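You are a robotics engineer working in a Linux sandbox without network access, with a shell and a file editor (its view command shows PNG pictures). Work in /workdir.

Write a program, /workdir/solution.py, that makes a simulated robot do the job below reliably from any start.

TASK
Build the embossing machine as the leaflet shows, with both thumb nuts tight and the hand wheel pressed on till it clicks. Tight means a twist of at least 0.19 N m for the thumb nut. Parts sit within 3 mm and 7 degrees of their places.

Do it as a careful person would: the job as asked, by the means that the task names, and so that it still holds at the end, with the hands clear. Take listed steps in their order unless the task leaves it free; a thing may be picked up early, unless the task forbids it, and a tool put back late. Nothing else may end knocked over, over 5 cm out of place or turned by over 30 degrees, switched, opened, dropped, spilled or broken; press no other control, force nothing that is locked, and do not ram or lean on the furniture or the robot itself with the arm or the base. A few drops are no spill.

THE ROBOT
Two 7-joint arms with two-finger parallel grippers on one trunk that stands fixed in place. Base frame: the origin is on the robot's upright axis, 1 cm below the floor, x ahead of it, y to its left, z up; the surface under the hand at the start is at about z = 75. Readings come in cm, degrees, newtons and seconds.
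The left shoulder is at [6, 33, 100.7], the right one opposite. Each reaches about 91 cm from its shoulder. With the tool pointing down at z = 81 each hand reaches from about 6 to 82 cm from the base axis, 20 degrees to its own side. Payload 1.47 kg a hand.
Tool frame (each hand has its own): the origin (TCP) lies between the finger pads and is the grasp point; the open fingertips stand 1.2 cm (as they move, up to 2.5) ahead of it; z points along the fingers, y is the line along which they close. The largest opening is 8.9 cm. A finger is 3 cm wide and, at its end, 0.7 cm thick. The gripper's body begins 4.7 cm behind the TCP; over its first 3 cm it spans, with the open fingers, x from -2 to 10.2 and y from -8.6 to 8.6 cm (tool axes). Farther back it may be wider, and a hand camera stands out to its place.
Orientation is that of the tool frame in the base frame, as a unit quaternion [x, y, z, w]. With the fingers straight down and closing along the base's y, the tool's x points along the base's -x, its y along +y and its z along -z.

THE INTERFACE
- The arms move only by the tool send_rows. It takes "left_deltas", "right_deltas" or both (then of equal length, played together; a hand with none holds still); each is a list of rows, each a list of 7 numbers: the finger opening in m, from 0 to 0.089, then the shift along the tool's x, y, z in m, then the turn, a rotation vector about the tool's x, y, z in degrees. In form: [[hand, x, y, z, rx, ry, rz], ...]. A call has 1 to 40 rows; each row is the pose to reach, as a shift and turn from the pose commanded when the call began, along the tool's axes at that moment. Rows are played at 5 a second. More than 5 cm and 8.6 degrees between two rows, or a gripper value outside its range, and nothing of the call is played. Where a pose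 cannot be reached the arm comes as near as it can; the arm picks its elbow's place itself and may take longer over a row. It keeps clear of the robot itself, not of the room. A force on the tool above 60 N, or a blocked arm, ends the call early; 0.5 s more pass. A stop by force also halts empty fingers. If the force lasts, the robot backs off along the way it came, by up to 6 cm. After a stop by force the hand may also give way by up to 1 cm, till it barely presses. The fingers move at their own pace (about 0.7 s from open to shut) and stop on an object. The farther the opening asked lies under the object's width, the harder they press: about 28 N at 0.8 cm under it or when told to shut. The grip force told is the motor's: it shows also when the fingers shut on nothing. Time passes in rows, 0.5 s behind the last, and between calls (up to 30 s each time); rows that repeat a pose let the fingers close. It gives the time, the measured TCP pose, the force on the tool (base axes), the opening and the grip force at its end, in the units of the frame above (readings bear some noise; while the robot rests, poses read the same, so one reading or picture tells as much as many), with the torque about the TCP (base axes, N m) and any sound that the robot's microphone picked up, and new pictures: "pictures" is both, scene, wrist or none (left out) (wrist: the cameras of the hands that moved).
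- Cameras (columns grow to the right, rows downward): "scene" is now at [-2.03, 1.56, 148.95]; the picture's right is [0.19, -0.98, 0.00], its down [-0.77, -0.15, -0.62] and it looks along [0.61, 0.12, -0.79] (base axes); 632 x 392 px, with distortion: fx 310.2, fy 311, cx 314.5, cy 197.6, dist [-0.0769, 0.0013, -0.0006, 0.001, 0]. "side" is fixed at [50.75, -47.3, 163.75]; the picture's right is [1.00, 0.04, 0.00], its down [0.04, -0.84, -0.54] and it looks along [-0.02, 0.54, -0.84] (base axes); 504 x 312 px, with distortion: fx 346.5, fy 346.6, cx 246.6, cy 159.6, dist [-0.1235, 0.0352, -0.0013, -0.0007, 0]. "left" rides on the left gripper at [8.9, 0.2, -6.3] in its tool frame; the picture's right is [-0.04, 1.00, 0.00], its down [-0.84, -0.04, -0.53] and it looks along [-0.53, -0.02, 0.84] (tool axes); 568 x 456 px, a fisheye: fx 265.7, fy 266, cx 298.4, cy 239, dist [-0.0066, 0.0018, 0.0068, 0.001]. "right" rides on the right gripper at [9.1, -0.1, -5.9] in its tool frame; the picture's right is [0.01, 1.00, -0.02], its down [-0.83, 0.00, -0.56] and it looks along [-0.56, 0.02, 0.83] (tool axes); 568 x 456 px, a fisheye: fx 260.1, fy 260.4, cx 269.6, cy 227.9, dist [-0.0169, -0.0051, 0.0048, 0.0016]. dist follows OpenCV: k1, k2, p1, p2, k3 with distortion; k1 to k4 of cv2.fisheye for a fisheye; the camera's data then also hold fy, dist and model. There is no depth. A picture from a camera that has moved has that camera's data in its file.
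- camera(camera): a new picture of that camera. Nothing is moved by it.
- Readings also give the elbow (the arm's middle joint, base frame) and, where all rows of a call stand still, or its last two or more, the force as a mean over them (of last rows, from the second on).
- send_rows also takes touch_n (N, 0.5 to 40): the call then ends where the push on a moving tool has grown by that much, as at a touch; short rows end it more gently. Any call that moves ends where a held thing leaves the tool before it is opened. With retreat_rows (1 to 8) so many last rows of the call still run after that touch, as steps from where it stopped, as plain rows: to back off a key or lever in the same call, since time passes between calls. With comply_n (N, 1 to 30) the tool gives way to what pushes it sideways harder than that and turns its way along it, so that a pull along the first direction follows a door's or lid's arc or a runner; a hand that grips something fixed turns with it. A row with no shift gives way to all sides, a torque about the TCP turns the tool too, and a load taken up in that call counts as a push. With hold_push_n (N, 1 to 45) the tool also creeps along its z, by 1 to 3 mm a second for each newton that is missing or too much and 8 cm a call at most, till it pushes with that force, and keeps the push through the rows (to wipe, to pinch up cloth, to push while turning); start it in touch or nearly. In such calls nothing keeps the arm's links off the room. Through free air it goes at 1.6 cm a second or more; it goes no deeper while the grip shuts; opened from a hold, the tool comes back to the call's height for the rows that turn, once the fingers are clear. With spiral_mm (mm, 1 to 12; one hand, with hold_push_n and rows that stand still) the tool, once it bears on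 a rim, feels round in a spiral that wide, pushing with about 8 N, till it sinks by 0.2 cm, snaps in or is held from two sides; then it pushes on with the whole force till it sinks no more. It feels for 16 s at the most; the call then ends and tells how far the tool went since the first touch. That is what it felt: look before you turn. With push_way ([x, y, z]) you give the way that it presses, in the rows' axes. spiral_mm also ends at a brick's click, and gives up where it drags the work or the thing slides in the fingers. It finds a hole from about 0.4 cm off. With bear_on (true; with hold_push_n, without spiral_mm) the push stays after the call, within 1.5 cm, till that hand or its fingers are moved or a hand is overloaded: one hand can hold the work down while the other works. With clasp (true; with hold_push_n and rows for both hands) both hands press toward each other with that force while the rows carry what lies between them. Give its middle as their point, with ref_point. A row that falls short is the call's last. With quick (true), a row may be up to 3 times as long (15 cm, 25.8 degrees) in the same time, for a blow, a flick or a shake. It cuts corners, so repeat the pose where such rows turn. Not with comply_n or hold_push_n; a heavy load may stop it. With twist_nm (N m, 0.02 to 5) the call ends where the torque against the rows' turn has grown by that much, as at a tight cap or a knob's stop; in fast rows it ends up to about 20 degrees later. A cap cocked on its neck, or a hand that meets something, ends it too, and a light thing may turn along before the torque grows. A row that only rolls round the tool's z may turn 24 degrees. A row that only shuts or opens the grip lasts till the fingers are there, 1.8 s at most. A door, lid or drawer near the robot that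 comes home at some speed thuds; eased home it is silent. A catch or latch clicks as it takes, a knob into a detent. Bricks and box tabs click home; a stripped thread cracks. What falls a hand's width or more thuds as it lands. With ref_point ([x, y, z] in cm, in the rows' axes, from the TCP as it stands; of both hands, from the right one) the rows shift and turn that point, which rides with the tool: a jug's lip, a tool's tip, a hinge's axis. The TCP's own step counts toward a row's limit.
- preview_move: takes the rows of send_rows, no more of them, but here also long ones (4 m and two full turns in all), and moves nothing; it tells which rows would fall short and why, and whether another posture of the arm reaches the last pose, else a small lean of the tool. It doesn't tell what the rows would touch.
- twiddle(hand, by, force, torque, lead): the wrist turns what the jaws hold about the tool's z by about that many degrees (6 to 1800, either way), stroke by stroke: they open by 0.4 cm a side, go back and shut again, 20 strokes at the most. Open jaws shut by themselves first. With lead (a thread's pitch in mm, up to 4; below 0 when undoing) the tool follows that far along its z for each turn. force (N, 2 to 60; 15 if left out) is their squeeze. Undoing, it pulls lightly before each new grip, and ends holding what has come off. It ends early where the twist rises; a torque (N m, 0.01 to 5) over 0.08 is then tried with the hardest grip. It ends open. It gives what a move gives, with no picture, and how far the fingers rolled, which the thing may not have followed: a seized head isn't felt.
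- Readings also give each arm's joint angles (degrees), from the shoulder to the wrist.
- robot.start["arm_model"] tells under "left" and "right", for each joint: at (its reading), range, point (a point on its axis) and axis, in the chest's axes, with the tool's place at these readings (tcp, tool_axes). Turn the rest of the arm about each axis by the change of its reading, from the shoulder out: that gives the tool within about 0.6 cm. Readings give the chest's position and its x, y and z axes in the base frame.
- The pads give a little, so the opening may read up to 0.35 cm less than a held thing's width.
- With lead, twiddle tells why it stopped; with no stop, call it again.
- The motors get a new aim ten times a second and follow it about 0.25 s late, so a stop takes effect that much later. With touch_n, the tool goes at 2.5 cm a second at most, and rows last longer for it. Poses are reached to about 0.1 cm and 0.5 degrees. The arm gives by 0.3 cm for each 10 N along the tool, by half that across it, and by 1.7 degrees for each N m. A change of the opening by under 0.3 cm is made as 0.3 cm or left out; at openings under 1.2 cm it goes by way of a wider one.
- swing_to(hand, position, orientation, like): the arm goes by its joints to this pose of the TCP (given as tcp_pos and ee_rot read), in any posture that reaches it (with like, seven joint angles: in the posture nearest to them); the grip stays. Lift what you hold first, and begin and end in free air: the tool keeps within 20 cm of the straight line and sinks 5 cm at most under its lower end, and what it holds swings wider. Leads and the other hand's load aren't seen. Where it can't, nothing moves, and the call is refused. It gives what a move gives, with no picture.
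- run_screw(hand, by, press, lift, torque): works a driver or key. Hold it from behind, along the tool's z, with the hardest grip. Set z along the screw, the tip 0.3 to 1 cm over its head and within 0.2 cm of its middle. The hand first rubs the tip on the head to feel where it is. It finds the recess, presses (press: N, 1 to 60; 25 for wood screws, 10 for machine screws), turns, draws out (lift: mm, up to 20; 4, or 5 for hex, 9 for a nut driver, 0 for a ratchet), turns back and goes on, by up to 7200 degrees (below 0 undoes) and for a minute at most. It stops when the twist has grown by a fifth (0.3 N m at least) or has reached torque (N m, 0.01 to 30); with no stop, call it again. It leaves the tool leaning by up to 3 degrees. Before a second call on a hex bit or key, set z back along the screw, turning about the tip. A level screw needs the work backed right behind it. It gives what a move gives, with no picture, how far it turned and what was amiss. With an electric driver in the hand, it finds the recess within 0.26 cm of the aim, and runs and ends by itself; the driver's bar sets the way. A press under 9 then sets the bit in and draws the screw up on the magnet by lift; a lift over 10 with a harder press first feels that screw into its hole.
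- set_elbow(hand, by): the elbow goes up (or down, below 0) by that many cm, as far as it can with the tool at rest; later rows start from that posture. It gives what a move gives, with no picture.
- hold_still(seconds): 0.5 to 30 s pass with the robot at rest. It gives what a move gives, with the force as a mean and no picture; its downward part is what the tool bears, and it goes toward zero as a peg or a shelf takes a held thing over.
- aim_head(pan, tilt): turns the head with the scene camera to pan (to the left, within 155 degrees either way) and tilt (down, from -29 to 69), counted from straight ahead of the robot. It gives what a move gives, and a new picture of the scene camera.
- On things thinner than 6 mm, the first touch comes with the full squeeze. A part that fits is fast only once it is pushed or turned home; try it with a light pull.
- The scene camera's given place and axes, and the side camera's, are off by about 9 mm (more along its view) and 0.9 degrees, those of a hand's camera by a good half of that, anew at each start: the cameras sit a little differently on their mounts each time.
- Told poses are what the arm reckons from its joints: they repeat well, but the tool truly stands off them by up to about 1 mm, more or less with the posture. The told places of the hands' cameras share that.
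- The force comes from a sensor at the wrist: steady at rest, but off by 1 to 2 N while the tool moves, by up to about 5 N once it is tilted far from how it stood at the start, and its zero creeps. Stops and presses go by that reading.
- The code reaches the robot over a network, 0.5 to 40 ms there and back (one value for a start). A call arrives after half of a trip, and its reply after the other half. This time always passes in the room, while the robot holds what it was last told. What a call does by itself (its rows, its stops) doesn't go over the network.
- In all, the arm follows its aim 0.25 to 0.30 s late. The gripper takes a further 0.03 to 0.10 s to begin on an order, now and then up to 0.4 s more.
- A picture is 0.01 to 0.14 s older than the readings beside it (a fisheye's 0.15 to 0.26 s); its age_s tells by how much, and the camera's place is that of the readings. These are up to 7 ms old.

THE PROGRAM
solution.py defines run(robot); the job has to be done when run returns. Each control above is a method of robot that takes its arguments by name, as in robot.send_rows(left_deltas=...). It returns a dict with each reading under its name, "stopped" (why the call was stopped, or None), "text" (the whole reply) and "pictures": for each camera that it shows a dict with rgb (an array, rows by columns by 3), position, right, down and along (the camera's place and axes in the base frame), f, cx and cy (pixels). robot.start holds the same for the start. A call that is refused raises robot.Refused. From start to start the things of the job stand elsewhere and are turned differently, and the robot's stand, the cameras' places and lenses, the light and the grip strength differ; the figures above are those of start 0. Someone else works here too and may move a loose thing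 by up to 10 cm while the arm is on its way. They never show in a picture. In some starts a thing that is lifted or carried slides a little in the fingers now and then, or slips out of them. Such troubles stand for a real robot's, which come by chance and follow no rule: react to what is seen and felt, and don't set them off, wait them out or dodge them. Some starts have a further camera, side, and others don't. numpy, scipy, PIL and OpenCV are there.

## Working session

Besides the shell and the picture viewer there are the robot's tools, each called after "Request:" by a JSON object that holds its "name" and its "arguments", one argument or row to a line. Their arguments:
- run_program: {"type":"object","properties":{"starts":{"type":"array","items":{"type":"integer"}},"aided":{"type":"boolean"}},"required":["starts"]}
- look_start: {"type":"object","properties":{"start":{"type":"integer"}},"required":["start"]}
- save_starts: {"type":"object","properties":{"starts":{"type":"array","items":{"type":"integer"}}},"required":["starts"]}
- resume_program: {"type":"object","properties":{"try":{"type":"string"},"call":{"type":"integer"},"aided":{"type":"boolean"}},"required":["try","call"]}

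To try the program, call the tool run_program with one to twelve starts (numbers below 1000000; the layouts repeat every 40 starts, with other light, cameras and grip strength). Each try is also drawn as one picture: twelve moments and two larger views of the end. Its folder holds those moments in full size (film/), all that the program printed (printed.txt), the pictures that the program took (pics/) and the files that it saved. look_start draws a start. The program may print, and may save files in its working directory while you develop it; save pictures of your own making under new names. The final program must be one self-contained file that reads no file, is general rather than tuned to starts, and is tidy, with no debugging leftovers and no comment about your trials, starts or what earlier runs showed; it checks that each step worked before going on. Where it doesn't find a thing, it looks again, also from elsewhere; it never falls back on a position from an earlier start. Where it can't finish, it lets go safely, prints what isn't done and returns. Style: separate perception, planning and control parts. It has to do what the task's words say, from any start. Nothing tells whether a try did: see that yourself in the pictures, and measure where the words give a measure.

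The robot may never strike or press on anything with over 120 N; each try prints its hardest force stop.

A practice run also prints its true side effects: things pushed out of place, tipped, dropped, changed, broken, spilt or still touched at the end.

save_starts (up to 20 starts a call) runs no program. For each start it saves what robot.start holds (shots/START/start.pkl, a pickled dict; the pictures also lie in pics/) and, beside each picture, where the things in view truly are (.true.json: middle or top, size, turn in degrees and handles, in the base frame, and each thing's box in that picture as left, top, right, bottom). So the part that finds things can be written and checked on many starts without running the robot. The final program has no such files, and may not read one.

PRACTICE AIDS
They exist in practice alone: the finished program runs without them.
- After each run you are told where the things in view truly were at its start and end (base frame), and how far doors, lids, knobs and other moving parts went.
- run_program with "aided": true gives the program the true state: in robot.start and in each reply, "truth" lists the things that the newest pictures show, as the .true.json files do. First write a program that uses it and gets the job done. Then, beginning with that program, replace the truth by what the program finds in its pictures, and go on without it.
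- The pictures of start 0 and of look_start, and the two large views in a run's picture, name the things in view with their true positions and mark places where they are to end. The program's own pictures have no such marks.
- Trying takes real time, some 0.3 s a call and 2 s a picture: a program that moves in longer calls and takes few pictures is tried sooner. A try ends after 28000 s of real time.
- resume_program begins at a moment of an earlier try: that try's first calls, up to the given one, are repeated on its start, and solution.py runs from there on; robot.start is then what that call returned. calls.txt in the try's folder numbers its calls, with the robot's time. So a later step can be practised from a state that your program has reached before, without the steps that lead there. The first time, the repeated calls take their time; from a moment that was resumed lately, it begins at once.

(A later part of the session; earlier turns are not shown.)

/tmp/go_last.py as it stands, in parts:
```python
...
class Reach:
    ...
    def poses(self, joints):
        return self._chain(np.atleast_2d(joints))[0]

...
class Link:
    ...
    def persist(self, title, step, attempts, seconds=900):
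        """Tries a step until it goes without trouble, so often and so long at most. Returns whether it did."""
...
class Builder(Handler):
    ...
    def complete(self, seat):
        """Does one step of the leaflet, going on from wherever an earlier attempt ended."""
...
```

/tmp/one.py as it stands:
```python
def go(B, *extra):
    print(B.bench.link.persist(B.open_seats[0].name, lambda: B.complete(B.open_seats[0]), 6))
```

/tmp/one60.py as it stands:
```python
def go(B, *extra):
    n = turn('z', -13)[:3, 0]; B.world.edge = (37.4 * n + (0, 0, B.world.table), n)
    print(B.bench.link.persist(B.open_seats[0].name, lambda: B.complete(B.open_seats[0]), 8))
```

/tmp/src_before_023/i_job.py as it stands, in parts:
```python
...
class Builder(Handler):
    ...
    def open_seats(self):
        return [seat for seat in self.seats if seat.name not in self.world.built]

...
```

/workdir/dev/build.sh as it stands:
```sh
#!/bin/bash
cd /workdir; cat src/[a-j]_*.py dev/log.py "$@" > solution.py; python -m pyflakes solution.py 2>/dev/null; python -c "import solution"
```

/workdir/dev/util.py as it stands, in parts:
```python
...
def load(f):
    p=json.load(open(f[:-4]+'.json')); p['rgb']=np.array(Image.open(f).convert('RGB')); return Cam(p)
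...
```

```bash
cd /workdir && ls runs/033_start60 | tr '\n' ' '; grep -n "=====\|TROUBLE\|sight bridge" runs/033_start60/log.txt | cut -c1-150 | sed -n 12,26p; ls runs/035_start60 | tr '\n' ' '
```

```text
calls.txt film film.png log.txt pics printed.txt solution.py state_113.pkl state_118.pkl state_137.pkl state_142.pkl state_153.pkl state_176.pkl state_181.pkl state_217.pkl state_222.pkl state_234.pkl state_259.pkl state_276.pkl state_295.pkl state_313.pkl state_330.pkl state_348.pkl state_365.pkl state_383.pkl state_400.pkl state_41.pkl state_418.pkl state_435.pkl state_56.pkl state_62.pkl state_78.pkl state_83.pkl state_95.pkl views.pkl 214:>> TROUBLE the block is not where it was
215:>> ===== upper bearing block at the gear end call 153 cpu 55
246:>> ===== upper bearing block at the gear end hover call 176 cpu 58
255:>> ===== upper bearing block at the wheel end call 181 cpu 59
301:>> ===== upper bearing block at the wheel end hover call 217 cpu 63
310:>> ===== top bridge call 222 cpu 63
315:>> sight bridge 0.8 0.78 [ 0.03  0.02 -0.1   1.87  0.44  0.25] true-est [-0.05 -0.01  0.23] yaw -0.5 tilt 0
319:>> sight bridge 0.65 0.62 [ 0.04 -0.01  0.   -0.    0.    0.15] true-est [-0.   -0.02  0.23] yaw -0.6 tilt 0
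325:>> TROUBLE the left arm did not arrive: stopped in row 12 (left hand): the held thing left the tool; the commanded pose is now the measured one
326:>> ===== top bridge call 234 cpu 65
348:>> sight bridge 0.43 0.41 [-0.09  0.08 -0.04 -0.    0.    0.01] true-est [-0.05 -0.8  -1.62] yaw -0.3 tilt 153
351:>> sight bridge 0.51 0.54 [-0.04  0.01  0.11  1.48  0.13  0.05] true-est [-0.09 -0.86 -1.71] yaw -0.4 tilt 153
357:>> TROUBLE the fingers missed the bridge
358:>> ===== top bridge call 259 cpu 72
370:>> sight bridge 0.5 0.53 [ 0.03 -0.09 -0.04 -0.24 -0.17 -0.02] true-est [-0.08 -0.91 -1.64] yaw -0.3 tilt 153
calls.txt film film.png log.txt pics printed.txt solution.py state_235.pkl state_254.pkl state_261.pkl state_290.pkl views.pkl 
```

```bash
cd /workdir && grep -c "overturned" src/d_finding.py && dev/resume.sh 035_start60 254 /tmp/one60.py
```

```text
4
```

Request:
{"name": "resume_program", "arguments": {
  "try": "035_start60",
  "call": 254,
  "aided": true
}}

```text
start 60: the program ran to its end; ended at 1931 s after 443 calls; force stops 0; side effects: none; picture: runs/037_start60/film.png
truly, at the start (base frame, cm): long roller middle [53.2, 14.3, 77.2], turned -163.0 degrees; short roller middle [59.5, 17.0, 77.2], turned -163.0 degrees; top bridge middle [66.5, 18.4, 77.2], turned 107.0 degrees; bearing block middle [45.1, -25.8, 76.1], turned 79.0 degrees; bearing block middle [39.5, -31.4, 75.4], turned 64.0 degrees; bearing block middle [49.3, -39.1, 76.1], turned 71.0 degrees; bearing block middle [41.2, -41.8, 76.1], turned -97.0 degrees; feed platform middle [59.7, -33.1, 77.1], turned 67.0 degrees; feed platform middle [58.5, -46.1, 77.1], turned -113.0 degrees; thumb nut middle [49.6, -46.1, 75.8], turned 166.0 degrees;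 thumb nut middle [47.0, -41.9, 75.8], turned 65.0 degrees; hand wheel middle [50.5, -31.3, 78.4], turned 73.0 degrees; embosser frame middle [58.2, -6.6, 80.6], turned -73.0 degrees; roller board middle [60.4, 17.1, 75.6], turned -73.0 degrees; fittings board middle [52.3, -37.9, 77.1], turned -107.0 degrees
truly, at the end (base frame, cm): long roller middle [60.7, -0.8, 79.2], turned -164.0 degrees; short roller middle [60.5, 0.0, 82.3], turned -164.0 degrees; top bridge middle [60.6, -0.1, 86.2], turned -74.0 degrees; bearing block middle [59.1, 4.8, 80.7], turned 105.0 degrees; bearing block middle [62.0, -5.4, 80.7], turned -73.0 degrees; bearing block middle [62.0, -5.3, 83.8], turned -74.0 degrees; bearing block middle [59.1, 4.8, 83.8], turned 106.0 degrees; feed platform middle [59.7, -33.1, 77.1], turned 67.0 degrees; feed platform middle [58.5, -46.1, 77.1], turned -113.0 degrees; thumb nut middle [49.6, -46.1, 75.8], turned 166.0 degrees; thumb nut middle [47.0, -41.9, 75.8], turned 65.0 degrees; hand wheel middle [50.5, -31.3, 78.4], turned 73.0 degrees; fittings board middle [52.3, -37.9, 77.1], turned -107.0 degrees; embosser frame middle [60.6, -0.2, 80.6], turned -74.0 degrees; roller board middle [60.4, 17.3, 75.6], turned -74.0 degrees
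top bridge: the bridge is not where it was
top bridge: no bridge is to be seen
top bridge: no bridge is to be seen
top bridge: no bridge is to be seen
False
```

```bash
cd /workdir && grep -n ">>\|=====" runs/037_start60/log.txt | cut -c1-200 | head -90; cat runs/037_start60/printed.txt | tail -12
```

```text
1:>> ===== top bridge call 255 cpu 0
9:>> sight bridge 0.09 0.13 [-1.16 -0.81  0.29  0.01  0.47  1.34] true-est [11.38 -6.64  9.81] yaw 9.1 tilt 0
10:>> TROUBLE the bridge is not where it was
11:>> ===== top bridge call 262 cpu 1
23:>> found bridge [(0.14, 41, [49.0, -2.4, 77.5])]
35:>> found bridge [(0.19, 35, [45.0, 32.9, 75.9])]
46:>> found bridge [(0.19, 35, [77.6, -4.7, 74.8])]
60:>> found bridge [(0.19, 41, [72.6, 2.2, 75.8])]
73:>> found bridge [(0.13, 41, [74.6, 20.3, 75.8])]
84:>> found bridge [(0.13, 35, [66.1, 12.8, 75.6])]
95:>> found bridge [(0.13, 5, [60.7, -0.4, 77.5])]
106:>> found bridge [(0.08, 42, [62.9, 30.9, 75.6])]
117:>> found bridge [(0.19, 44, [61.0, 30.2, 75.5])]
129:>> found bridge [(0.13, 42, [60.1, 30.0, 75.3])]
141:>> found bridge [(0.12, 37, [46.7, 12.2, 75.5])]
154:>> found bridge [(0.16, 41, [71.0, 6.0, 75.8])]
167:>> found bridge [(0.22, 35, [65.2, 3.7, 76.5])]
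178:>> found bridge [(0.13, 32, [50.2, -22.6, 74.4])]
179:>> TROUBLE no bridge is to be seen
180:>> ===== top bridge call 415 cpu 173
192:>> found bridge [(0.11, 0, [55.4, 3.3, 75.7])]
204:>> found bridge [(0.1, 41, [60.6, 30.2, 75.8])]
216:>> found bridge [(0.21, 41, [72.7, 1.8, 75.8])]
228:>> found bridge [(0.24, 36, [73.1, -11.5, 75.9])]
239:>> found bridge [(0.12, 33, [68.6, 6.3, 75.7])]
251:>> found bridge [(0.13, 41, [74.7, 20.0, 75.8])]
262:>> found bridge [(0.11, 41, [56.4, 40.0, 75.8])]
273:>> found bridge [(0.21, 41, [72.2, 60.9, 75.8])]
284:>> found bridge [(0.19, 45, [73.6, 23.2, 75.6])]
295:>> found bridge [(0.13, 15, [39.6, -5.9, 75.6])]
308:>> found bridge [(0.16, 41, [71.4, 6.1, 75.8])]
321:>> found bridge [(0.2, 37, [65.2, 3.6, 76.4])]
332:>> found bridge [(0.06, 0, [52.6, -4.1, 78.9])]
333:>> TROUBLE no bridge is to be seen
334:>> ===== top bridge call 554 cpu 323
348:>> found bridge [(0.21, 41, [52.5, 27.8, 75.8])]
359:>> found bridge [(0.11, 6, [71.9, 3.9, 75.9])]
372:>> found bridge [(0.19, 41, [72.7, 1.8, 75.8])]
385:>> found bridge [(0.15, 53, [67.5, -1.1, 76.0])]
396:>> found bridge [(0.14, 34, [66.2, 12.8, 75.5])]
407:>> found bridge [(0.13, 6, [60.5, 0.3, 77.7])]
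418:>> found bridge [(0.15, 48, [73.4, 23.6, 75.7])]
429:>> found bridge [(0.2, 45, [60.8, 30.1, 75.5])]
441:>> found bridge [(0.19, 41, [61.4, 30.8, 75.8])]
453:>> found bridge [(0.14, 20, [39.0, -8.2, 75.8])]
466:>> found bridge [(0.16, 44, [71.1, 6.6, 74.9])]
479:>> found bridge [(0.23, 37, [65.2, 3.6, 76.5])]
490:>> found bridge [(0.14, 32, [50.2, -22.6, 74.4])]
491:>> TROUBLE no bridge is to be seen
top bridge: the bridge is not where it was
top bridge: no bridge is to be seen
top bridge: no bridge is to be seen
top bridge: no bridge is to be seen
False
```

View /workdir/runs/037_start60/film.png

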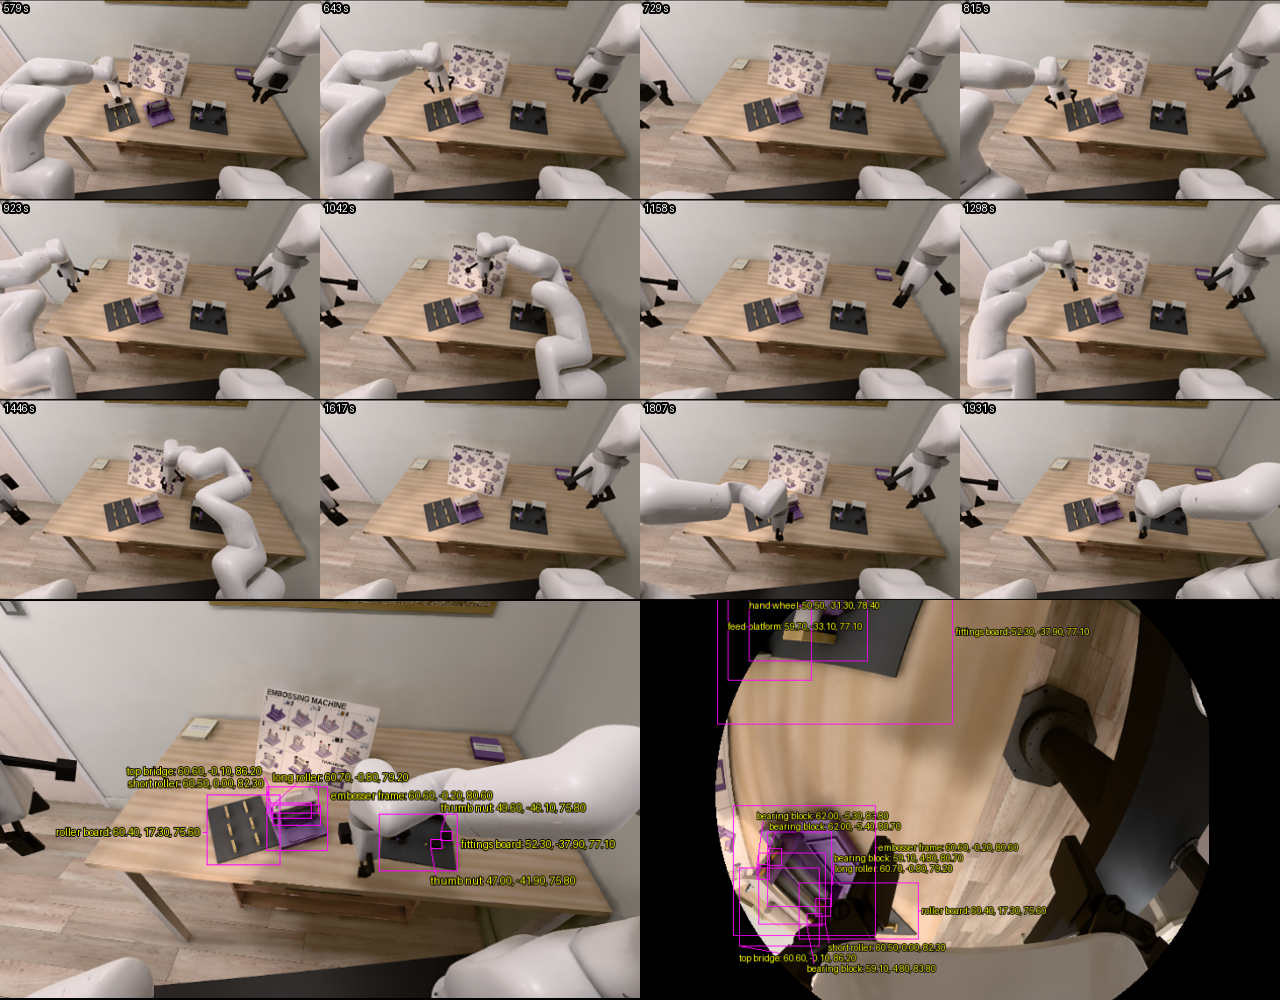

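```bash
cd /workdir && dev/resume.sh 033_start59 251 /tmp/one.py
```

```text
(no output)
```

Request:
{"name": "resume_program", "arguments": {
  "try": "033_start59",
  "call": 251,
  "aided": true
}}

```text
start 59: the program ran to its end; ended at 965 s after 263 calls; force stops 0; side effects: the hand isn't clear of emb nut0; picture: runs/038_start59/film.png
truly, at the start (base frame, cm): long roller middle [53.2, 23.5, 76.3], turned -1.0 degrees; short roller middle [60.3, 24.3, 76.3], turned 180.0 degrees; top bridge middle [68.9, 23.2, 76.3], turned 75.0 degrees; bearing block middle [46.4, -19.9, 75.1], turned 163.0 degrees; bearing block middle [47.3, -27.2, 75.1], turned -177.0 degrees; bearing block middle [56.4, -36.8, 75.1], turned 17.0 degrees; bearing block middle [45.4, -36.6, 75.1], turned 168.0 degrees; feed platform middle [64.3, -30.7, 76.2], turned 83.0 degrees; feed platform middle [65.7, -40.7, 75.9], turned 16.0 degrees; thumb nut middle [50.2, -30.2, 74.9], turned 127.0 degrees; thumb nut middle [51.7, -34.7, 74.9], turned 136.0 degrees; hand wheel middle [53.7, -22.9, 77.5], turned 81.0 degrees; embosser frame middle [61.0, -2.5, 79.7], turned -51.0 degrees; fittings board middle [56.4, -29.2, 76.2], turned -99.0 degrees; roller board middle [61.2, 24.0, 74.7], turned -91.0 degrees
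truly, at the end (base frame, cm): long roller middle [61.7, -3.4, 78.3], turned 38.0 degrees; short roller middle [61.1, -2.8, 81.4], turned -142.0 degrees; top bridge middle [61.4, -3.0, 85.4], turned 128.0 degrees; bearing block middle [58.0, 1.3, 79.8], turned 129.0 degrees; bearing block middle [64.6, -7.2, 82.9], turned -51.0 degrees; bearing block middle [58.0, 1.3, 82.9], turned 128.0 degrees; bearing block middle [64.6, -7.2, 79.8], turned -51.0 degrees; feed platform middle [64.6, -30.4, 76.2], turned 84.0 degrees; feed platform middle [65.7, -40.6, 75.9], turned 15.0 degrees; thumb nut middle [60.0, 2.4, 86.0], turned 124.0 degrees; thumb nut middle [56.4, 0.4, 85.5], turned -175.0 degrees; hand wheel middle [53.7, -23.0, 77.5], turned 90.0 degrees; embosser frame middle [61.3, -3.0, 79.7], turned -52.0 degrees; roller board middle [61.1, 24.0, 74.7], turned -91.0 degrees; embosser leaflet middle [88.6, 0.5, 86.7], turned -106.0 degrees; fittings board middle [56.5, -29.1, 76.2], turned -98.0 degrees
The nut is tightened to 0.43 N m.
thumb nut at the gear end: the nut is not seen down on the bridge
The nut is tightened to 0.42 N m.
thumb nut at the gear end: the nut is not seen down on the bridge
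thumb nut at the gear end: the fingers missed the nut
thumb nut at the gear end: the fingers missed the nut
thumb nut at the gear end: the fingers missed the nut
The nut is tightened to 0.36 N m.
True
```

```bash
cd /workdir; grep -n ">>\|=====" runs/038_start59/log.txt | cut -c1-190 | head -70
```

```text
1:>> ===== thumb nut at the gear end call 252 cpu 1
9:>> sight nut 0.74 0.76 [-0.37  0.08 -0.08  0.    0.    0.  ] true-est [-0.05 -0.04  0.09] yaw 13.3 tilt 0
13:>> sight nut 0.79 0.85 [-0.01  0.01  0.01  0.    0.   -0.  ] true-est [-0.04 -0.03  0.08] yaw 13.3 tilt 0
23:>> load 0.57 [0. 0. 0. 0. 0. 0.] true-est [0.09 0.13 0.01] yaw 24.2 tilt 0
24:>> frame 0.81 [ 0.04 -0.03 -0.    0.    0.   -0.13] true-est [-0.03  0.05  0.03] yaw 0.5 tilt 0
28:>> load 0.62 [0. 0. 0. 0. 0. 0.] true-est [ 0.13  0.13 -0.03] yaw 23.8 tilt 0
29:>> frame 0.85 [-0.02  0.    0.    0.    0.    0.04] true-est [-0.01  0.04  0.03] yaw 0.4 tilt 0
31:>> ===== thumb nut at the gear end hover call 275 cpu 3
34:>> lower (0, 0) [-0.01  0.08  1.67]
38:>> lower (0.12, 0) [0.17 0.13 1.67]
42:>> lower (-0.12, 0) [-0.15 -0.01  1.22]
46:>> lower (0, 0.12) [0.01 0.21 1.28]
50:>> lower (0, -0.12) [-0.1  -0.15  0.72]
55:>> frame 0.82 [ 0.06 -0.02 -0.    0.    0.    0.29] true-est [-0.07  0.07  0.03] yaw 0.1 tilt 0
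56:>> sits 0.64 [-0.05 -0.04  0.68] [-0.9  -0.61  0.36] true-est [-0.02 -0.03  0.65] yaw 23.1 tilt 0
63:>> stroke 67 102 [ 0.09  0.08 -0.  ] [  -1.6 -105.2] 2.59 [-1.6  1.7  1.6] True
68:>> frame 0.83 [ 0.01 -0.03  0.    0.    0.    0.06] true-est [-0.01  0.03  0.03] yaw 0.1 tilt 0
93:>> twist 9.0 0.0 [0.02 0.02 0.02 0.01 0.02 0.02 0.02 0.02 0.02 0.02 0.02 0.02 0.02 0.02 0.02 0.02 0.02 0.18 0.42 0.44] 106 0.02 2.59
98:>> frame 0.85 [ 0.04  0.05  0.01  0.    0.   -0.55] true-est [-0.04 -0.01  0.02] yaw -0.4 tilt 0
103:>> frame 0.82 [-0.   -0.02  0.    0.    0.   -0.08] true-est [-0.04  0.    0.02] yaw -0.3 tilt 0
104:>> sits 0.53 [-0.01  0.03  0.6 ] [-0.27 -0.53  0.08] true-est [ 0.   -0.01  0.65] yaw -21.6 tilt 0
112:>> frame 0.8 [-0.01  0.02  0.01  0.    0.    0.07] true-est [-0.03 -0.02  0.02] yaw -0.4 tilt 0
113:>> sits 0.61 [0.02 0.01 0.59] [ 0.17 -0.21  1.09] true-est [ 0.01 -0.03  0.64] yaw -21.7 tilt 0
114:>> TROUBLE the nut is not seen down on the bridge
115:>> ===== thumb nut at the gear end call 342 cpu 5
118:>> frame 0.85 [-0.02  0.01  0.01  0.    0.   -0.  ] true-est [-0.01 -0.03  0.01] yaw -0.4 tilt 0
119:>> sits 0.68 [ 0.03 -0.02  0.53] [-0.66  1.36 -1.31] true-est [ 0.04 -0.04  0.63] yaw -21.7 tilt 0
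126:>> stroke 62 110 [0.19 0.37 0.02] [ 18.2 -89.9] 2.59 [-1.9  3.   1.1] True
131:>> frame 0.85 [ 0.07 -0.03  0.    0.    0.   -0.35] true-est [-0.02  0.08  0.01] yaw -0.0 tilt 0
154:>> twist 9.0 -0.0 [0.01 0.02 0.01 0.01 0.01 0.02 0.02 0.02 0.01 0.02 0.02 0.02 0.02 0.01 0.02 0.1  0.37 0.46] 108 0.03 2.59
159:>> frame 0.87 [ 0.06  0.02  0.    0.    0.   -0.39] true-est [-0.08  0.06  0.01] yaw 0.4 tilt 0
164:>> frame 0.82 [-0.01 -0.01  0.    0.    0.   -0.02] true-est [-0.07  0.06  0.  ] yaw 0.4 tilt 0
165:>> sits 0.49 [-0.    0.03  0.58] [-0.43 -0.46 -0.06] true-est [-0.   -0.02  0.63] yaw -21.7 tilt 0
173:>> frame 0.81 [-0.01  0.01 -0.    0.    0.    0.05] true-est [-0.07  0.05  0.01] yaw 0.3 tilt 0
174:>> sits 0.57 [-0.01  0.04  0.59] [-1.05 -0.22  0.33] true-est [ 0.   -0.02  0.63] yaw -21.7 tilt 0
175:>> TROUBLE the nut is not seen down on the bridge
176:>> ===== thumb nut at the gear end call 391 cpu 8
179:>> frame 0.85 [-0.   -0.    0.    0.    0.    0.07] true-est [-0.06  0.05  0.  ] yaw 0.3 tilt 0
180:>> sits 0.7 [-0.02 -0.01  0.5 ] [-0.87  0.21  0.16] true-est [ 0.   -0.02  0.63] yaw -21.8 tilt 0
187:>> TROUBLE the fingers missed the nut
188:>> ===== thumb nut at the gear end call 399 cpu 8
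191:>> frame 0.8 [ 0.03  0.02 -0.    0.    0.   -0.17] true-est [-0.09  0.04  0.  ] yaw 0.4 tilt 0
192:>> sits 0.72 [0.   0.02 0.56] [ 0.43 -0.01  0.64] true-est [-0.02 -0.05  0.63] yaw -21.7 tilt 0
199:>> TROUBLE the fingers missed the nut
200:>> ===== thumb nut at the gear end call 407 cpu 9
203:>> frame 0.79 [ 0.02  0.02 -0.    0.    0.    0.02] true-est [-0.11  0.02  0.01] yaw 0.4 tilt 0
204:>> sits 0.69 [-0.01  0.    0.58] [ 0.78 -0.12  0.24] true-est [-0.04 -0.06  0.63] yaw -21.7 tilt 0
211:>> TROUBLE the fingers missed the nut
212:>> ===== thumb nut at the gear end call 415 cpu 9
215:>> frame 0.78 [-0.01 -0.01 -0.    0.    0.   -0.01] true-est [-0.1   0.03  0.01] yaw 0.4 tilt 0
216:>> sits 0.66 [-0.01 -0.01  0.58] [ 0.88 -0.08  0.49] true-est [-0.03 -0.05  0.63] yaw -21.7 tilt 0
223:>> stroke 64 135 [0.04 0.02 0.06] [-28.3  98.3] 2.59 [0.6 2.8 2.8] False
231:>> stroke 64 135 [-0.02 -0.03  0.07] [-25.4  99.6] 2.82 [0.  0.1 3. ] False
239:>> stroke 64 135 [ 0.03 -0.01  0.07] [-23.4 100.7] 2.59 [-0.3 -0.2  3.8] False
247:>> stroke 64 135 [0.01 0.01 0.07] [-20.2 101.4] 2.82 [-0.5  0.3  2.5] False
255:>> stroke 64 135 [0.   0.02 0.08] [-18.6 102.2] 2.59 [0.6 2.3 2.7] False
263:>> stroke 64 135 [0.05 0.05 0.09] [-17.2 102.8] 2.82 [-1.  -0.1  3.4] False
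271:>> stroke 64 135 [0.03 0.01 0.07] [-16.6 103. ] 2.59 [-3.1 -0.9  2.7] False
279:>> stroke 64 125 [-0.05 -0.11  0.03] [ 15.  -75.9] 2.75 [ 1.2 -0.5  0.7] True
284:>> frame 0.84 [-0.01 -0.06  0.    0.    0.    0.13] true-est [-0.01  0.03  0.01] yaw 0.3 tilt 0
296:>> twist 9.0 -0.0 [0.3  0.19 0.24 0.21 0.19 0.14 0.13] 97 0.16 2.82
301:>> frame 0.8 [ 0.    0.02  0.    0.    0.   -0.01] true-est [-0.02  0.    0.01] yaw 0.3 tilt 0
317:>> twist 12.0 -0.0 [ 0.08  0.07 -0.   -0.02 -0.04 -0.08 -0.11  0.15  0.29  0.34  0.38] 79 0.38 2.62
322:>> frame 0.8 [ 0.02 -0.01  0.    0.    0.   -0.02] true-est [-0.04  0.02  0.  ] yaw 0.3 tilt 0
327:>> frame 0.78 [-0.02  0.    0.    0.    0.    0.  ] true-est [-0.02  0.02  0.  ] yaw 0.3 tilt 0
328:>> sits 0.65 [ 0.06  0.03 -0.04] [ 0.89 -0.5  -0.2 ] true-est [-0.03  0.    0.13] yaw 24.9 tilt 0
```

```bash
cd /workdir && grep -n ">>\|=====" runs/033_start59/log.txt | awk '/thumb nut at the gear end call/{f=1} f' | cut -c1-170 | head -48; python - <<'EOF'
import pickle,glob
for c in (251,):
    d=pickle.load(open(f'/workdir/runs/033_start59/state_{c}.pkl','rb')); print([(k,p[:3,3].round(1)) for k,p,s in d['loose'] if k=='nut'])
EOF
ls runs/033_start59 | tr '\n' ' '
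```

```text
317:>> ===== thumb nut at the gear end call 223 cpu 57
324:>> sight nut 0.61 0.61 [  0.02  -0.05   0.     0.     0.   -15.12] true-est [-0.04  0.02  0.  ] yaw -36.8 tilt 0
327:>> sight nut 0.6 0.67 [  0.03   0.02  -0.03   0.     0.   -22.4 ] true-est [-0.05 -0.01  0.03] yaw -14.4 tilt 0
334:>> load 0.18 [0. 0. 0. 0. 0. 0.] true-est [-0.28 -0.26  0.15] yaw -23.2 tilt 0
335:>> frame 0.78 [-0.06 -0.02  0.01  0.    0.   -0.03] true-est [0.01 0.03 0.03] yaw 0.5 tilt 0
338:>> load 0.49 [-0.69  0.7  -0.16  3.49  3.49 -0.  ] true-est [0.38 0.34 0.33] yaw -22.7 tilt 1
339:>> frame 0.77 [-0.04 -0.02  0.01  0.    0.    0.06] true-est [0.05 0.05 0.02] yaw 0.4 tilt 0
342:>> load 0.45 [ 0.  0.  0. -0. -0.  0.] true-est [0.35 0.36 0.34] yaw -22.6 tilt 5
343:>> frame 0.81 [ 0.01  0.04  0.    0.    0.   -0.01] true-est [0.04 0.02 0.02] yaw 0.4 tilt 0
345:>> ===== thumb nut at the gear end hover call 242 cpu 60
348:>> lower (0, 0) [0.04 0.03 1.  ]
352:>> frame 0.8 [ 0.01  0.04  0.01  0.    0.   -0.02] true-est [ 0.03 -0.02  0.01] yaw 0.5 tilt 0
353:>> sits 0.08 [ 0.15 -0.03 -0.05] [-0.09 -0.21 -1.18] true-est [1.24 1.62 0.64] yaw 40.5 tilt 90
358:>> frame 0.79 [ 0.02 -0.03 -0.01  0.    0.    0.13] true-est [0.01 0.02 0.02] yaw 0.3 tilt 0
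359:>> sits 0.04 [ 0.03 -0.01 -0.06] [-0.2  -0.33 -3.23] true-est [1.22 1.66 0.65] yaw 40.3 tilt 90
360:>> TROUBLE the part is not seen in its seat
361:>> ===== thumb nut at the gear end call 251 cpu 61
363:>> frame 0.79 [ 0.01 -0.01 -0.    0.    0.   -0.08] true-est [-0.    0.02  0.02] yaw 0.4 tilt 0
364:>> sits 0.0 [-0.04  0.02  0.02] [-0.59  0.43 -0.07] true-est [1.21 1.66 0.65] yaw 40.4 tilt 90
369:>> frame 0.81 [-0.    0.01 -0.01  0.    0.    0.02] true-est [0.   0.01 0.03] yaw 0.4 tilt 0
370:>> sits 0.0 [-0.04  0.04 -0.02] [-0.32  1.11 -0.43] true-est [1.21 1.65 0.66] yaw 40.4 tilt 90
380:>> found nut [(0.4, 90, [58.3, 0.5, 85.9])]
387:>> sight nut 0.57 0.48 [-0.38  0.09  0.01  0.    0.   15.97] true-est [-0.04 -0.03 -0.01] yaw -2.7 tilt 0
390:>> sight nut 0.55 0.59 [ 0.01 -0.03  0.03  0.    0.   19.57] true-est [-0.07 -0.05 -0.03] yaw -22.3 tilt 0
398:>> load 0.51 [-0.  0.  0. -0. -0.  0.] true-est [-0.04 -0.    0.02] yaw -20.7 tilt 1
407:>> sight nut 0.65 0.58 [ 0.02 -0.01 -0.    0.    0.   17.22] true-est [ 0.03 -0.02  0.04] yaw -38.6 tilt 0
410:>> sight nut 0.61 0.62 [ -0.     0.02   0.04  -0.    -0.   -10.67] true-est [ 0.04 -0.   -0.  ] yaw -28.0 tilt 0
417:>> load 0.45 [-0.  0.  0. -0. -0.  0.] true-est [-0.04  0.   -0.  ] yaw -21.0 tilt 0
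425:>> sight nut 0.62 0.61 [-0.01 -0.   -0.03 -0.    0.   -0.33] true-est [ 0.02 -0.01  0.06] yaw -20.7 tilt 0
429:>> sight nut 0.56 0.53 [ 0.02 -0.02  0.02 -0.    0.   -6.57] true-est [ 0.01 -0.03  0.04] yaw -14.1 tilt 0
436:>> load 0.49 [-0.  0.  0. -0. -0.  0.] true-est [ 0.03 -0.05 -0.  ] yaw -15.1 tilt 0
445:>> sight nut 0.58 0.67 [ 0.07 -0.03  0.05  0.   -0.   11.1 ] true-est [ 0.04 -0.09 -0.01] yaw -26.2 tilt 0
448:>> sight nut 0.58 0.64 [ -0.05   0.01  -0.06  -0.     0.   -13.37] true-est [ 0.   -0.06  0.05] yaw -12.8 tilt 0
455:>> load 0.47 [ 0. -0.  0.  0.  0.  0.] true-est [ 0.   -0.02  0.05] yaw -14.2 tilt 1
463:>> sight nut 0.63 0.52 [-0.04 -0.04 -0.02 -0.   -0.    2.54] true-est [-0.01 -0.04  0.05] yaw -16.2 tilt 0
467:>> sight nut 0.59 0.58 [-0.02  0.01  0.02 -0.   -0.    5.01] true-est [-0.   -0.02  0.03] yaw -21.2 tilt 0
474:>> load 0.48 [-0.  0.  0. -0. -0.  0.] true-est [ 0.01 -0.06 -0.05] yaw -22.3 tilt 0
478:>> TROUBLE there is no way to take the thumb nut at the gear end to its place
479:>> ===== thumb nut at the gear end call 347 cpu 114
484:>> frame 0.79 [-0.   -0.04  0.02  0.    0.    0.09] true-est [0.01 0.05 0.01] yaw 0.3 tilt 0
485:>> sits 0.0 [ 0.02 -0.1  -0.01] [-1.03 -0.44 -3.56] true-est [1.21 1.7  0.64] yaw 40.3 tilt 90
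490:>> sight nut 0.58 0.54 [ 0.   -0.   -0.03 -0.    0.    2.33] true-est [0.02 0.02 0.06] yaw -24.6 tilt 0
495:>> sight nut 0.52 0.57 [-0.01  0.02 -0.03  0.   -0.   -7.86] true-est [0.03 0.03 0.09] yaw -16.7 tilt 0
502:>> load 0.46 [0. 0. 0. 0. 0. 0.] true-est [-0.    0.03 -0.  ] yaw -21.9 tilt 0
510:>> sight nut 0.64 0.67 [ -0.03  -0.05  -0.02   0.    -0.   -10.69] true-est [-0.05 -0.04  0.05] yaw -11.2 tilt 0
514:>> sight nut 0.54 0.47 [-0.04  0.08 -0.02 -0.   -0.    0.07] true-est [-0.01  0.04  0.07] yaw -11.3 tilt 0
521:>> load 0.46 [-0.  0.  0. -0. -0.  0.] true-est [0.02 0.   0.08] yaw -11.7 tilt 0
530:>> sight nut 0.52 0.71 [ 0.03 -0.06 -0.05  0.   -0.    2.45] true-est [-0.05 -0.12  0.09] yaw -14.2 tilt 0
[('nut', array([ 51.7, -34.7,  74.1]))]
calls.txt film film.png log.txt pics printed.txt solution.py state_116.pkl state_121.pkl state_157.pkl state_162.pkl state_197.pkl state_202.pkl state_218.pkl state_223.pkl state_242.pkl state_251.pkl state_347.pkl state_36.pkl state_432.pkl state_51.pkl state_515.pkl state_57.pkl state_596.pkl state_73.pkl state_78.pkl state_94.pkl state_99.pkl views.pkl 
```

```bash
cd /workdir && cat > /tmp/one59.py <<'EOF'
def go(B, *extra):
    B.tried_place, B.felt = B.open_seats[0].poses[0], True
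    print(B.bench.link.persist(B.open_seats[0].name, lambda: B.complete(B.open_seats[0]), 6))
EOF
dev/resume.sh 033_start59 251 /tmp/one59.py
```

```text
(no output)
```

Request:
{"name": "resume_program", "arguments": {
  "try": "033_start59",
  "call": 251,
  "aided": true
}}

```text
start 59: the program ran to its end; ended at 894 s after 156 calls; force stops 0; side effects: none; picture: runs/039_start59/film.png
truly, at the start (base frame, cm): long roller middle [53.2, 23.5, 76.3], turned -1.0 degrees; short roller middle [60.3, 24.3, 76.3], turned 180.0 degrees; top bridge middle [68.9, 23.2, 76.3], turned 75.0 degrees; bearing block middle [46.4, -19.9, 75.1], turned 163.0 degrees; bearing block middle [47.3, -27.2, 75.1], turned -177.0 degrees; bearing block middle [56.4, -36.8, 75.1], turned 17.0 degrees; bearing block middle [45.4, -36.6, 75.1], turned 168.0 degrees; feed platform middle [64.3, -30.7, 76.2], turned 83.0 degrees; feed platform middle [65.7, -40.7, 75.9], turned 16.0 degrees; thumb nut middle [50.2, -30.2, 74.9], turned 127.0 degrees; thumb nut middle [51.7, -34.7, 74.9], turned 136.0 degrees; hand wheel middle [53.7, -22.9, 77.5], turned 81.0 degrees; embosser frame middle [61.0, -2.5, 79.7], turned -51.0 degrees; fittings board middle [56.4, -29.2, 76.2], turned -99.0 degrees; roller board middle [61.2, 24.0, 74.7], turned -91.0 degrees
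truly, at the end (base frame, cm): 
The nut is tightened to 0.36 N m.
True
```

```bash
cd /workdir; grep -n ">>\|=====" runs/039_start59/log.txt | grep -v "frame\|stroke" | cut -c1-160 | head -40; dev/build.sh; python dev/lint.py solution.py | grep -v "unused local" | head; tail -3 solution.py
```

```text
1:>> ===== thumb nut at the gear end call 252 cpu 0
5:>> sits 0.0 [-0.11  0.05  0.03] [ 0.76 -0.54  0.06] true-est [1.23 1.65 0.65] yaw 40.4 tilt 90
13:>> sits 0.0 [-0.13  0.06  0.04] [ 0.98 -0.54  0.02] true-est [1.21 1.66 0.65] yaw 40.4 tilt 90
26:>> found nut [(0.38, 90, [58.4, 0.5, 86.0])]
33:>> sight nut 0.43 0.48 [ 0.13 -0.09  0.09 -0.   -8.48  0.  ] true-est [-0.1   0.03  0.13] yaw 0.0 tilt 90
39:>> sight nut 0.45 0.47 [-0.02  0.03 -0.05 -0.   -0.15 -0.  ] true-est [-0.12 -0.02  0.1 ] yaw 0.2 tilt 90
47:>> load 0.67 [ 0.  0.  0.  0. -0. -0.] true-est [0.06 0.01 0.16] yaw -23.1 tilt 165
58:>> sight nut 0.76 0.77 [-0.4   0.07 -0.06  0.    0.    0.  ] 
62:>> sight nut 0.75 0.75 [ 0.   -0.02  0.01  0.    0.   -0.  ] 
70:>> load 0.6 [ 0.  0.  0. -0. -0.  0.] 
75:>> load 0.59 [ 0.  0.  0. -0. -0.  0.] 
78:>> ===== thumb nut at the gear end hover call 314 cpu 18
81:>> lower (0, 0) [-0.02  0.02  0.61]
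87:>> sits 0.72 [-0.   -0.    0.64] [ 1.1  -0.41  0.75] 
176:>> twist 9.0 0.0 [ 0.13  0.08  0.04 -0.04 -0.03 -0.11 -0.05  0.12  0.11  0.23  0.23  0.26  0.18  0.23  0.36  0.37] 123 0.29 2.62
187:>> sits 0.65 [ 0.09 -0.02 -0.04] [ 1.05 -0.26  0.75] 
unused: []
attrs? {'SWIVELS', 'SOLVED'}
    if not T: return ''
    t = min(T, key=lambda t: norm(b.middle - t['centre']))
    return f"true-est {(np.array(t['centre']) - b.middle) @ _B[0].world.frame.pose[:3, :3]} yaw {wrap(t['yaw'] - heading(b.pose), 90):.1f} tilt {t['tilt']}"
```

```bash
cd /workdir && sed -n 1,125p src/b_shapes.py; sed -n 44,58p runs/039_start59/log.txt | cut -c1-200
```

```text
# The kit's measures at scale 1. The scale itself is measured in the pictures.
DECK, UPRIGHT_IN, UPRIGHT_OUT, SLOT_FOOT, UPRIGHT_TOP, STUD_TOP = 1.62, 5.0, 5.8, 3.95, 10.0, 11.8
STUD, HANDLE = np.array([5.4, 1.7]), np.array([2.73, 0.62])
POCKET_Y = 5.4
NUT_FLAT = 45
BOARD = 0.6
JOURNAL, BLOCK_HEIGHT, BRIDGE_PLATE, NUT_HEIGHT, NUT_WIDTH = 1.0, 1.95, 0.55, 1.5, 2.5
LONG_SHAFT_END, SHORT_SHAFT_END, HUB_END = 8.2, 6.75, -2.25
BLOCK_SEAT, FLANGE_FACE, GEAR_FACE = 5.125, -0.175, 6.62
ROLLER_BOARD_KINDS = ("long roller", "short roller", "bridge")
COLOURS = {"frame": "purple", "wheel": "purple", "block": "brass", "nut": "dark", "roller board": "dark",
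           "fittings board": "dark", "bridge": "white", "platform": "white"}
# Eight points that look dark, then eight that look lighter.
DARK_MARKS = {"nut": lathe("z", ((NUT_HEIGHT, 0.1), (NUT_HEIGHT, 0.75)), sides=8),
              **dict.fromkeys(("long roller", "short roller"), lathe("x", ((-6.27, 1.1), (6.3, 0.25)), sides=8))}
# The ways in which a part can lie on level ground, the upright one first.
RESTS = {"block": [np.eye(4), turn("y", -90), turn("y", 90), turn("y", 25.6) @ turn("x", 90)],
         "nut": [np.eye(4), turn("x", 90)],
         "platform": [np.eye(4), turn("x", 90), turn("y", 90), turn("x", 180)],
         "bridge": [np.eye(4), turn("x", 139)],
         "wheel": [np.eye(4), turn("y", -39), turn("y", -90), turn("y", 113)],
         **dict.fromkeys(("long roller", "short roller"), [np.eye(4)])}


def frame_solids():
    solids = [box((-7.15, 7.15), (-8.66, 8.66), (0.0, DECK))]
    prong = ((0.55, SLOT_FOOT), (2.6, SLOT_FOOT), (2.6, UPRIGHT_TOP), (0.75, UPRIGHT_TOP), (0.55, UPRIGHT_TOP - 0.42))
    for a in (-1, 1):
        upright, rim = (a * UPRIGHT_IN, a * UPRIGHT_OUT), (DECK, DECK + 0.55)
        solids.append(box(upright, (-2.6, 2.6), (DECK, SLOT_FOOT)))
        solids.append(lathe("z", ((UPRIGHT_TOP, 0.3), (STUD_TOP - 0.2, 0.3), (STUD_TOP, 0.12)), a * STUD, 12))
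        for b in (-1, 1):
            solids.append(np.array([(x, b * y, z) for x in upright for y, z in prong]))
            solids.append(box((b * 4.08, b * 4.38), a * POCKET_Y + np.array([-2.58, 2.58]), rim))
            solids.append(box((-4.38, 4.38), a * POCKET_Y + b * np.array([2.58, 2.88]), rim))
    return solids


def roller_solids(shaft_end):
    pieces = ((-4.39, 4.39, 1.3, 32), (-6.75, shaft_end, 0.5, 16), (-GEAR_FACE, -5.92, 1.5, 20), (6.04, 6.62, 0.7, 20))
    return [lathe("x", ((a, radius), (b, radius)), sides=sides) for a, b, radius, sides in pieces]


def wheel_solids():
    return [lathe("x", ((HUB_END, 1.0), (-0.5, 1.0))),
            lathe("x", ((-0.5, 2.4), (-0.3, 2.6), (0.5, 2.6), (0.7, 2.4)), sides=36),
            lathe("x", ((0.7, 0.47), (2.23, 0.47)), (0.0, -1.82), 12)]


def roller_board_solids():
    cradles = [box((x - 0.4, x + 0.4), (y + side * 1.2, y + side * 1.8), (BOARD, 2.2))
               for x in (-3.4, 3.4) for y in (-7.55, -0.9) for side in (-1, 1)]
    rails = [box((x - 0.4, x + 0.4), (4.1, 9.1), (BOARD, 1.4)) for x in (-3.0, 3.0)]
    return [box((-9.0, 9.0), (-11.0, 11.0), (0.05, BOARD))] + cradles + rails


def fittings_board_solids():
    pegs = [lathe("z", ((BOARD, 0.24), (1.4, 0.24)), (x, -4.0), 12) for x in (2.5, 7.5)]
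    return [box((-10.5, 10.5), (-11.0, 11.0), (0.05, BOARD)), box((-8.6, -7.85), (-4.5, -2.5), (BOARD, 5.2))] + pegs


@lru_cache(None)
def kit_shape(kind):
    if kind == "bridge":
        solids = [box((-6.6, 6.6), (-2.7, 2.7), (0, BRIDGE_PLATE)), box(*zip(-HANDLE, HANDLE), (BRIDGE_PLATE, 2.38))]
        return Shape(solids, 0.25, [(np.r_[a * STUD, BRIDGE_PLATE], 0.35) for a in (-1, 1)])
    if kind == "nut":
        return Shape([lathe("z", ((0, 1.33), (NUT_HEIGHT, 1.33)))], 0.15, [(np.r_[0, 0, NUT_HEIGHT], 0.33)])
    if kind == "shaft end":
        shape = Shape([lathe("x", ((SHORT_SHAFT_END, 0.5), (LONG_SHAFT_END, 0.5)), sides=16)], 0.1)
        shape.sharp[:] = False
        shape.watched = shape.points[:, 0] > SHORT_SHAFT_END + 0.3
        return shape
    solids, spacing = {
        "frame": (frame_solids(), 0.3),
        "long roller": (roller_solids(LONG_SHAFT_END), 0.25),
        "short roller": (roller_solids(SHORT_SHAFT_END), 0.25),
        "block": ([box((-0.675, -0.18), (-0.89, 0.89), (0.05, 1.9)), box((-0.18, 0.675), (-0.48, 0.48), (0.05, 1.9))], 0.1),
        "platform": ([box((-3.99, 3.99), (-2.48, 2.48), (3.62, 3.97))]
                     + [box((a * 3.49, a * 3.99), (-2.48, 2.48), (0.05, 3.62)) for a in (-1, 1)], 0.25),
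        "wheel": (wheel_solids(), 0.25),
        "roller board": (roller_board_solids(), 0.5),
        "fittings board": (fittings_board_solids(), 0.5),
        "leaflet": ([np.vstack([box((-21, 21), (-9.65, 4.2), (0,)), box((-21, 21), (3.6, 4.2), (26.4,))])], 1.0),
    }[kind]
    return Shape(solids, spacing)


def symmetries(kind, scale):
    """The turns after which a part looks the same."""
    if kind == "block":
        return [np.eye(4), shift(z=BLOCK_HEIGHT * scale) @ turn("x", 180)]
    if kind == "nut":
        return [over @ turn("z", yaw) for over in (np.eye(4), shift(z=NUT_HEIGHT * scale) @ turn("x", 180))
                for yaw in range(0, 360, NUT_FLAT)]
    if kind.endswith("roller"):
        return [turn("x", roll) for roll in range(-30, 31, 15)]
    return [turn("x", roll) for roll in range(0, 360, 30)] if kind == "wheel" else [np.eye(4), turn("z", 180)]


def laid_flat(part, level):
    """The part as it comes to lie on that level, on the face that is nearest to being down."""
    poses = [part.pose @ inv(same) for same in symmetries(part.kind, part.scale)]
    pose, up = max(((pose, pose[:3, :3] @ rest[2, :3]) for rest in RESTS[part.kind] for pose in poses), key=lambda way: round(way[1][2], 6))
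    righting = unit(np.cross(up, (0, 0, 1))) * np.degrees(np.arccos(min(up[2], 1.0)))
    return part.at(set_on(part, np.r_[part.middle[:2], level], from_step(np.r_[0, 0, 0, righting]) @ pose))


def finger_tip(opening):
    """How far the fingertips stand ahead of the TCP; they swing on links 5.5 cm long."""
    return np.sqrt(5.5 ** 2 - (opening / 2 - 0.9) ** 2) - 3.0


@lru_cache(None)
def pads_shape(opening):
    """The outline of the fingers' ends."""
    tip, solids = finger_tip(opening), []
    for side in (-1, 1):
        inner, outer, rib = side * (opening / 2 + np.array([0.02, 0.7, 1.35]))
        solids.append(np.vstack([box((-1.45, 1.45), (inner,), (tip - 3.9, tip - 0.07)),
                                 box((-1.62, 1.62), (outer,), (tip - 3.9, tip - 0.18))]))
        solids.append(box((-0.87, 0.87), ((inner + outer) / 2, rib), (tip - 3.9, tip - 1.15)))
    shape = Shape(solids, 0.12)
    shape.sharp[:] = False
    shape.watched = shape.points[:, 2] > tip - 3.2
#288 t=692.0 send_rows left n=31 {} p=[55.05, 9.12, 78.52] F=[0.42, 0.4, -0.8] M=[-0.09, 0.05, -0.01] w=2.59/28.1 q=[10, 27, 14, 117, 14, 32, 100] 
#289 t=693.0 hold_still right n=0 {'seconds': 0.5} p=[32.17, -42.19, 111.94] F=[0.44, 0.31, 0.52] M=[-0.05, 0.04, 0.0] w=8.9/0.1 q=[-3, -38, -10, 124, -6, 93, 72] 
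#290 t=None camera left n=0 {'camera': 'left'} view 9 ['taken']
>> load 0.67 [ 0.  0.  0.  0. -0. -0.] true-est [0.06 0.01 0.16] yaw -23.1 tilt 165
#291 t=697.0 send_rows left n=19 {'touch_n': 4.0} p=[55.05, 9.21, 76.47] F=[0.0, 0.3, -0.9] M=[-0.07, 0.01, 0.01] w=2.59/28.5 q=[9, 30, 14, 116, 15, 30, 98] ["stopped in row 17 (left hand): the force 
#292 t=698.2 send_rows left n=2 {} p=[55.04, 9.21, 76.47] F=[-0.02, 0.33, -0.8] M=[-0.07, 0.01, 0.0] w=3.46/0.1 q=[9, 30, 14, 116, 15, 30, 98] 
#293 t=700.1 send_rows left n=7 {} p=[55.06, 10.1, 79.86] F=[0.2, 0.1, -0.8] M=[-0.03, 0.05, -0.02] w=3.46/0.0 q=[8, 25, 14, 117, 16, 35, 98] 
#294 t=706.7 send_rows left n=29 {} p=[31.88, 41.93, 112.06] F=[-0.21, 0.2, -0.52] M=[0.02, 0.03, 0.0] w=3.46/0.0 q=[-12, -38, -4, 125, -3, 93, 101] 
#295 t=711.2 send_rows right n=20 {} p=[49.84, -31.1, 84.16] F=[0.54, 0.39, 0.58] M=[-0.08, 0.03, 0.0] w=8.9/0.1 q=[7, 5, -4, 134, 0, 41, 64] 
#296 t=712.2 hold_still right n=0 {'seconds': 0.5} p=[49.83, -31.11, 84.18] F=[0.41, 0.38, 0.75] M=[-0.09, 0.05, 0.0] w=8.9/0.1 q=[7, 5, -4, 134, 0, 41, 64] 
#297 t=None camera right n=0 {'camera': 'right'} view 10 ['taken']
#298 t=717.7 send_rows right n=24 {} p=[51.5, -35.06, 82.45] F=[0.34, 0.11, 0.42] M=[-0.03, 0.02, 0.0] w=8.9/0.2 q=[-4, 10, 2, 131, -1, 39, -60] 
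#299 t=718.7 hold_still right n=0 {'seconds': 0.5} p=[51.51, -35.06, 82.45] F=[0.24, 0.02, 0.54] M=[0.0, 0.02, 0.0] w=8.9/0.0 q=[-4, 10, 2, 131, -1, 39, -60] 
#300 t=None camera right n=0 {'camera': 'right'} view 11 ['taken']
>> sight nut 0.76 0.77 [-0.4   0.07 -0.06  0.    0.    0.  ] 
```

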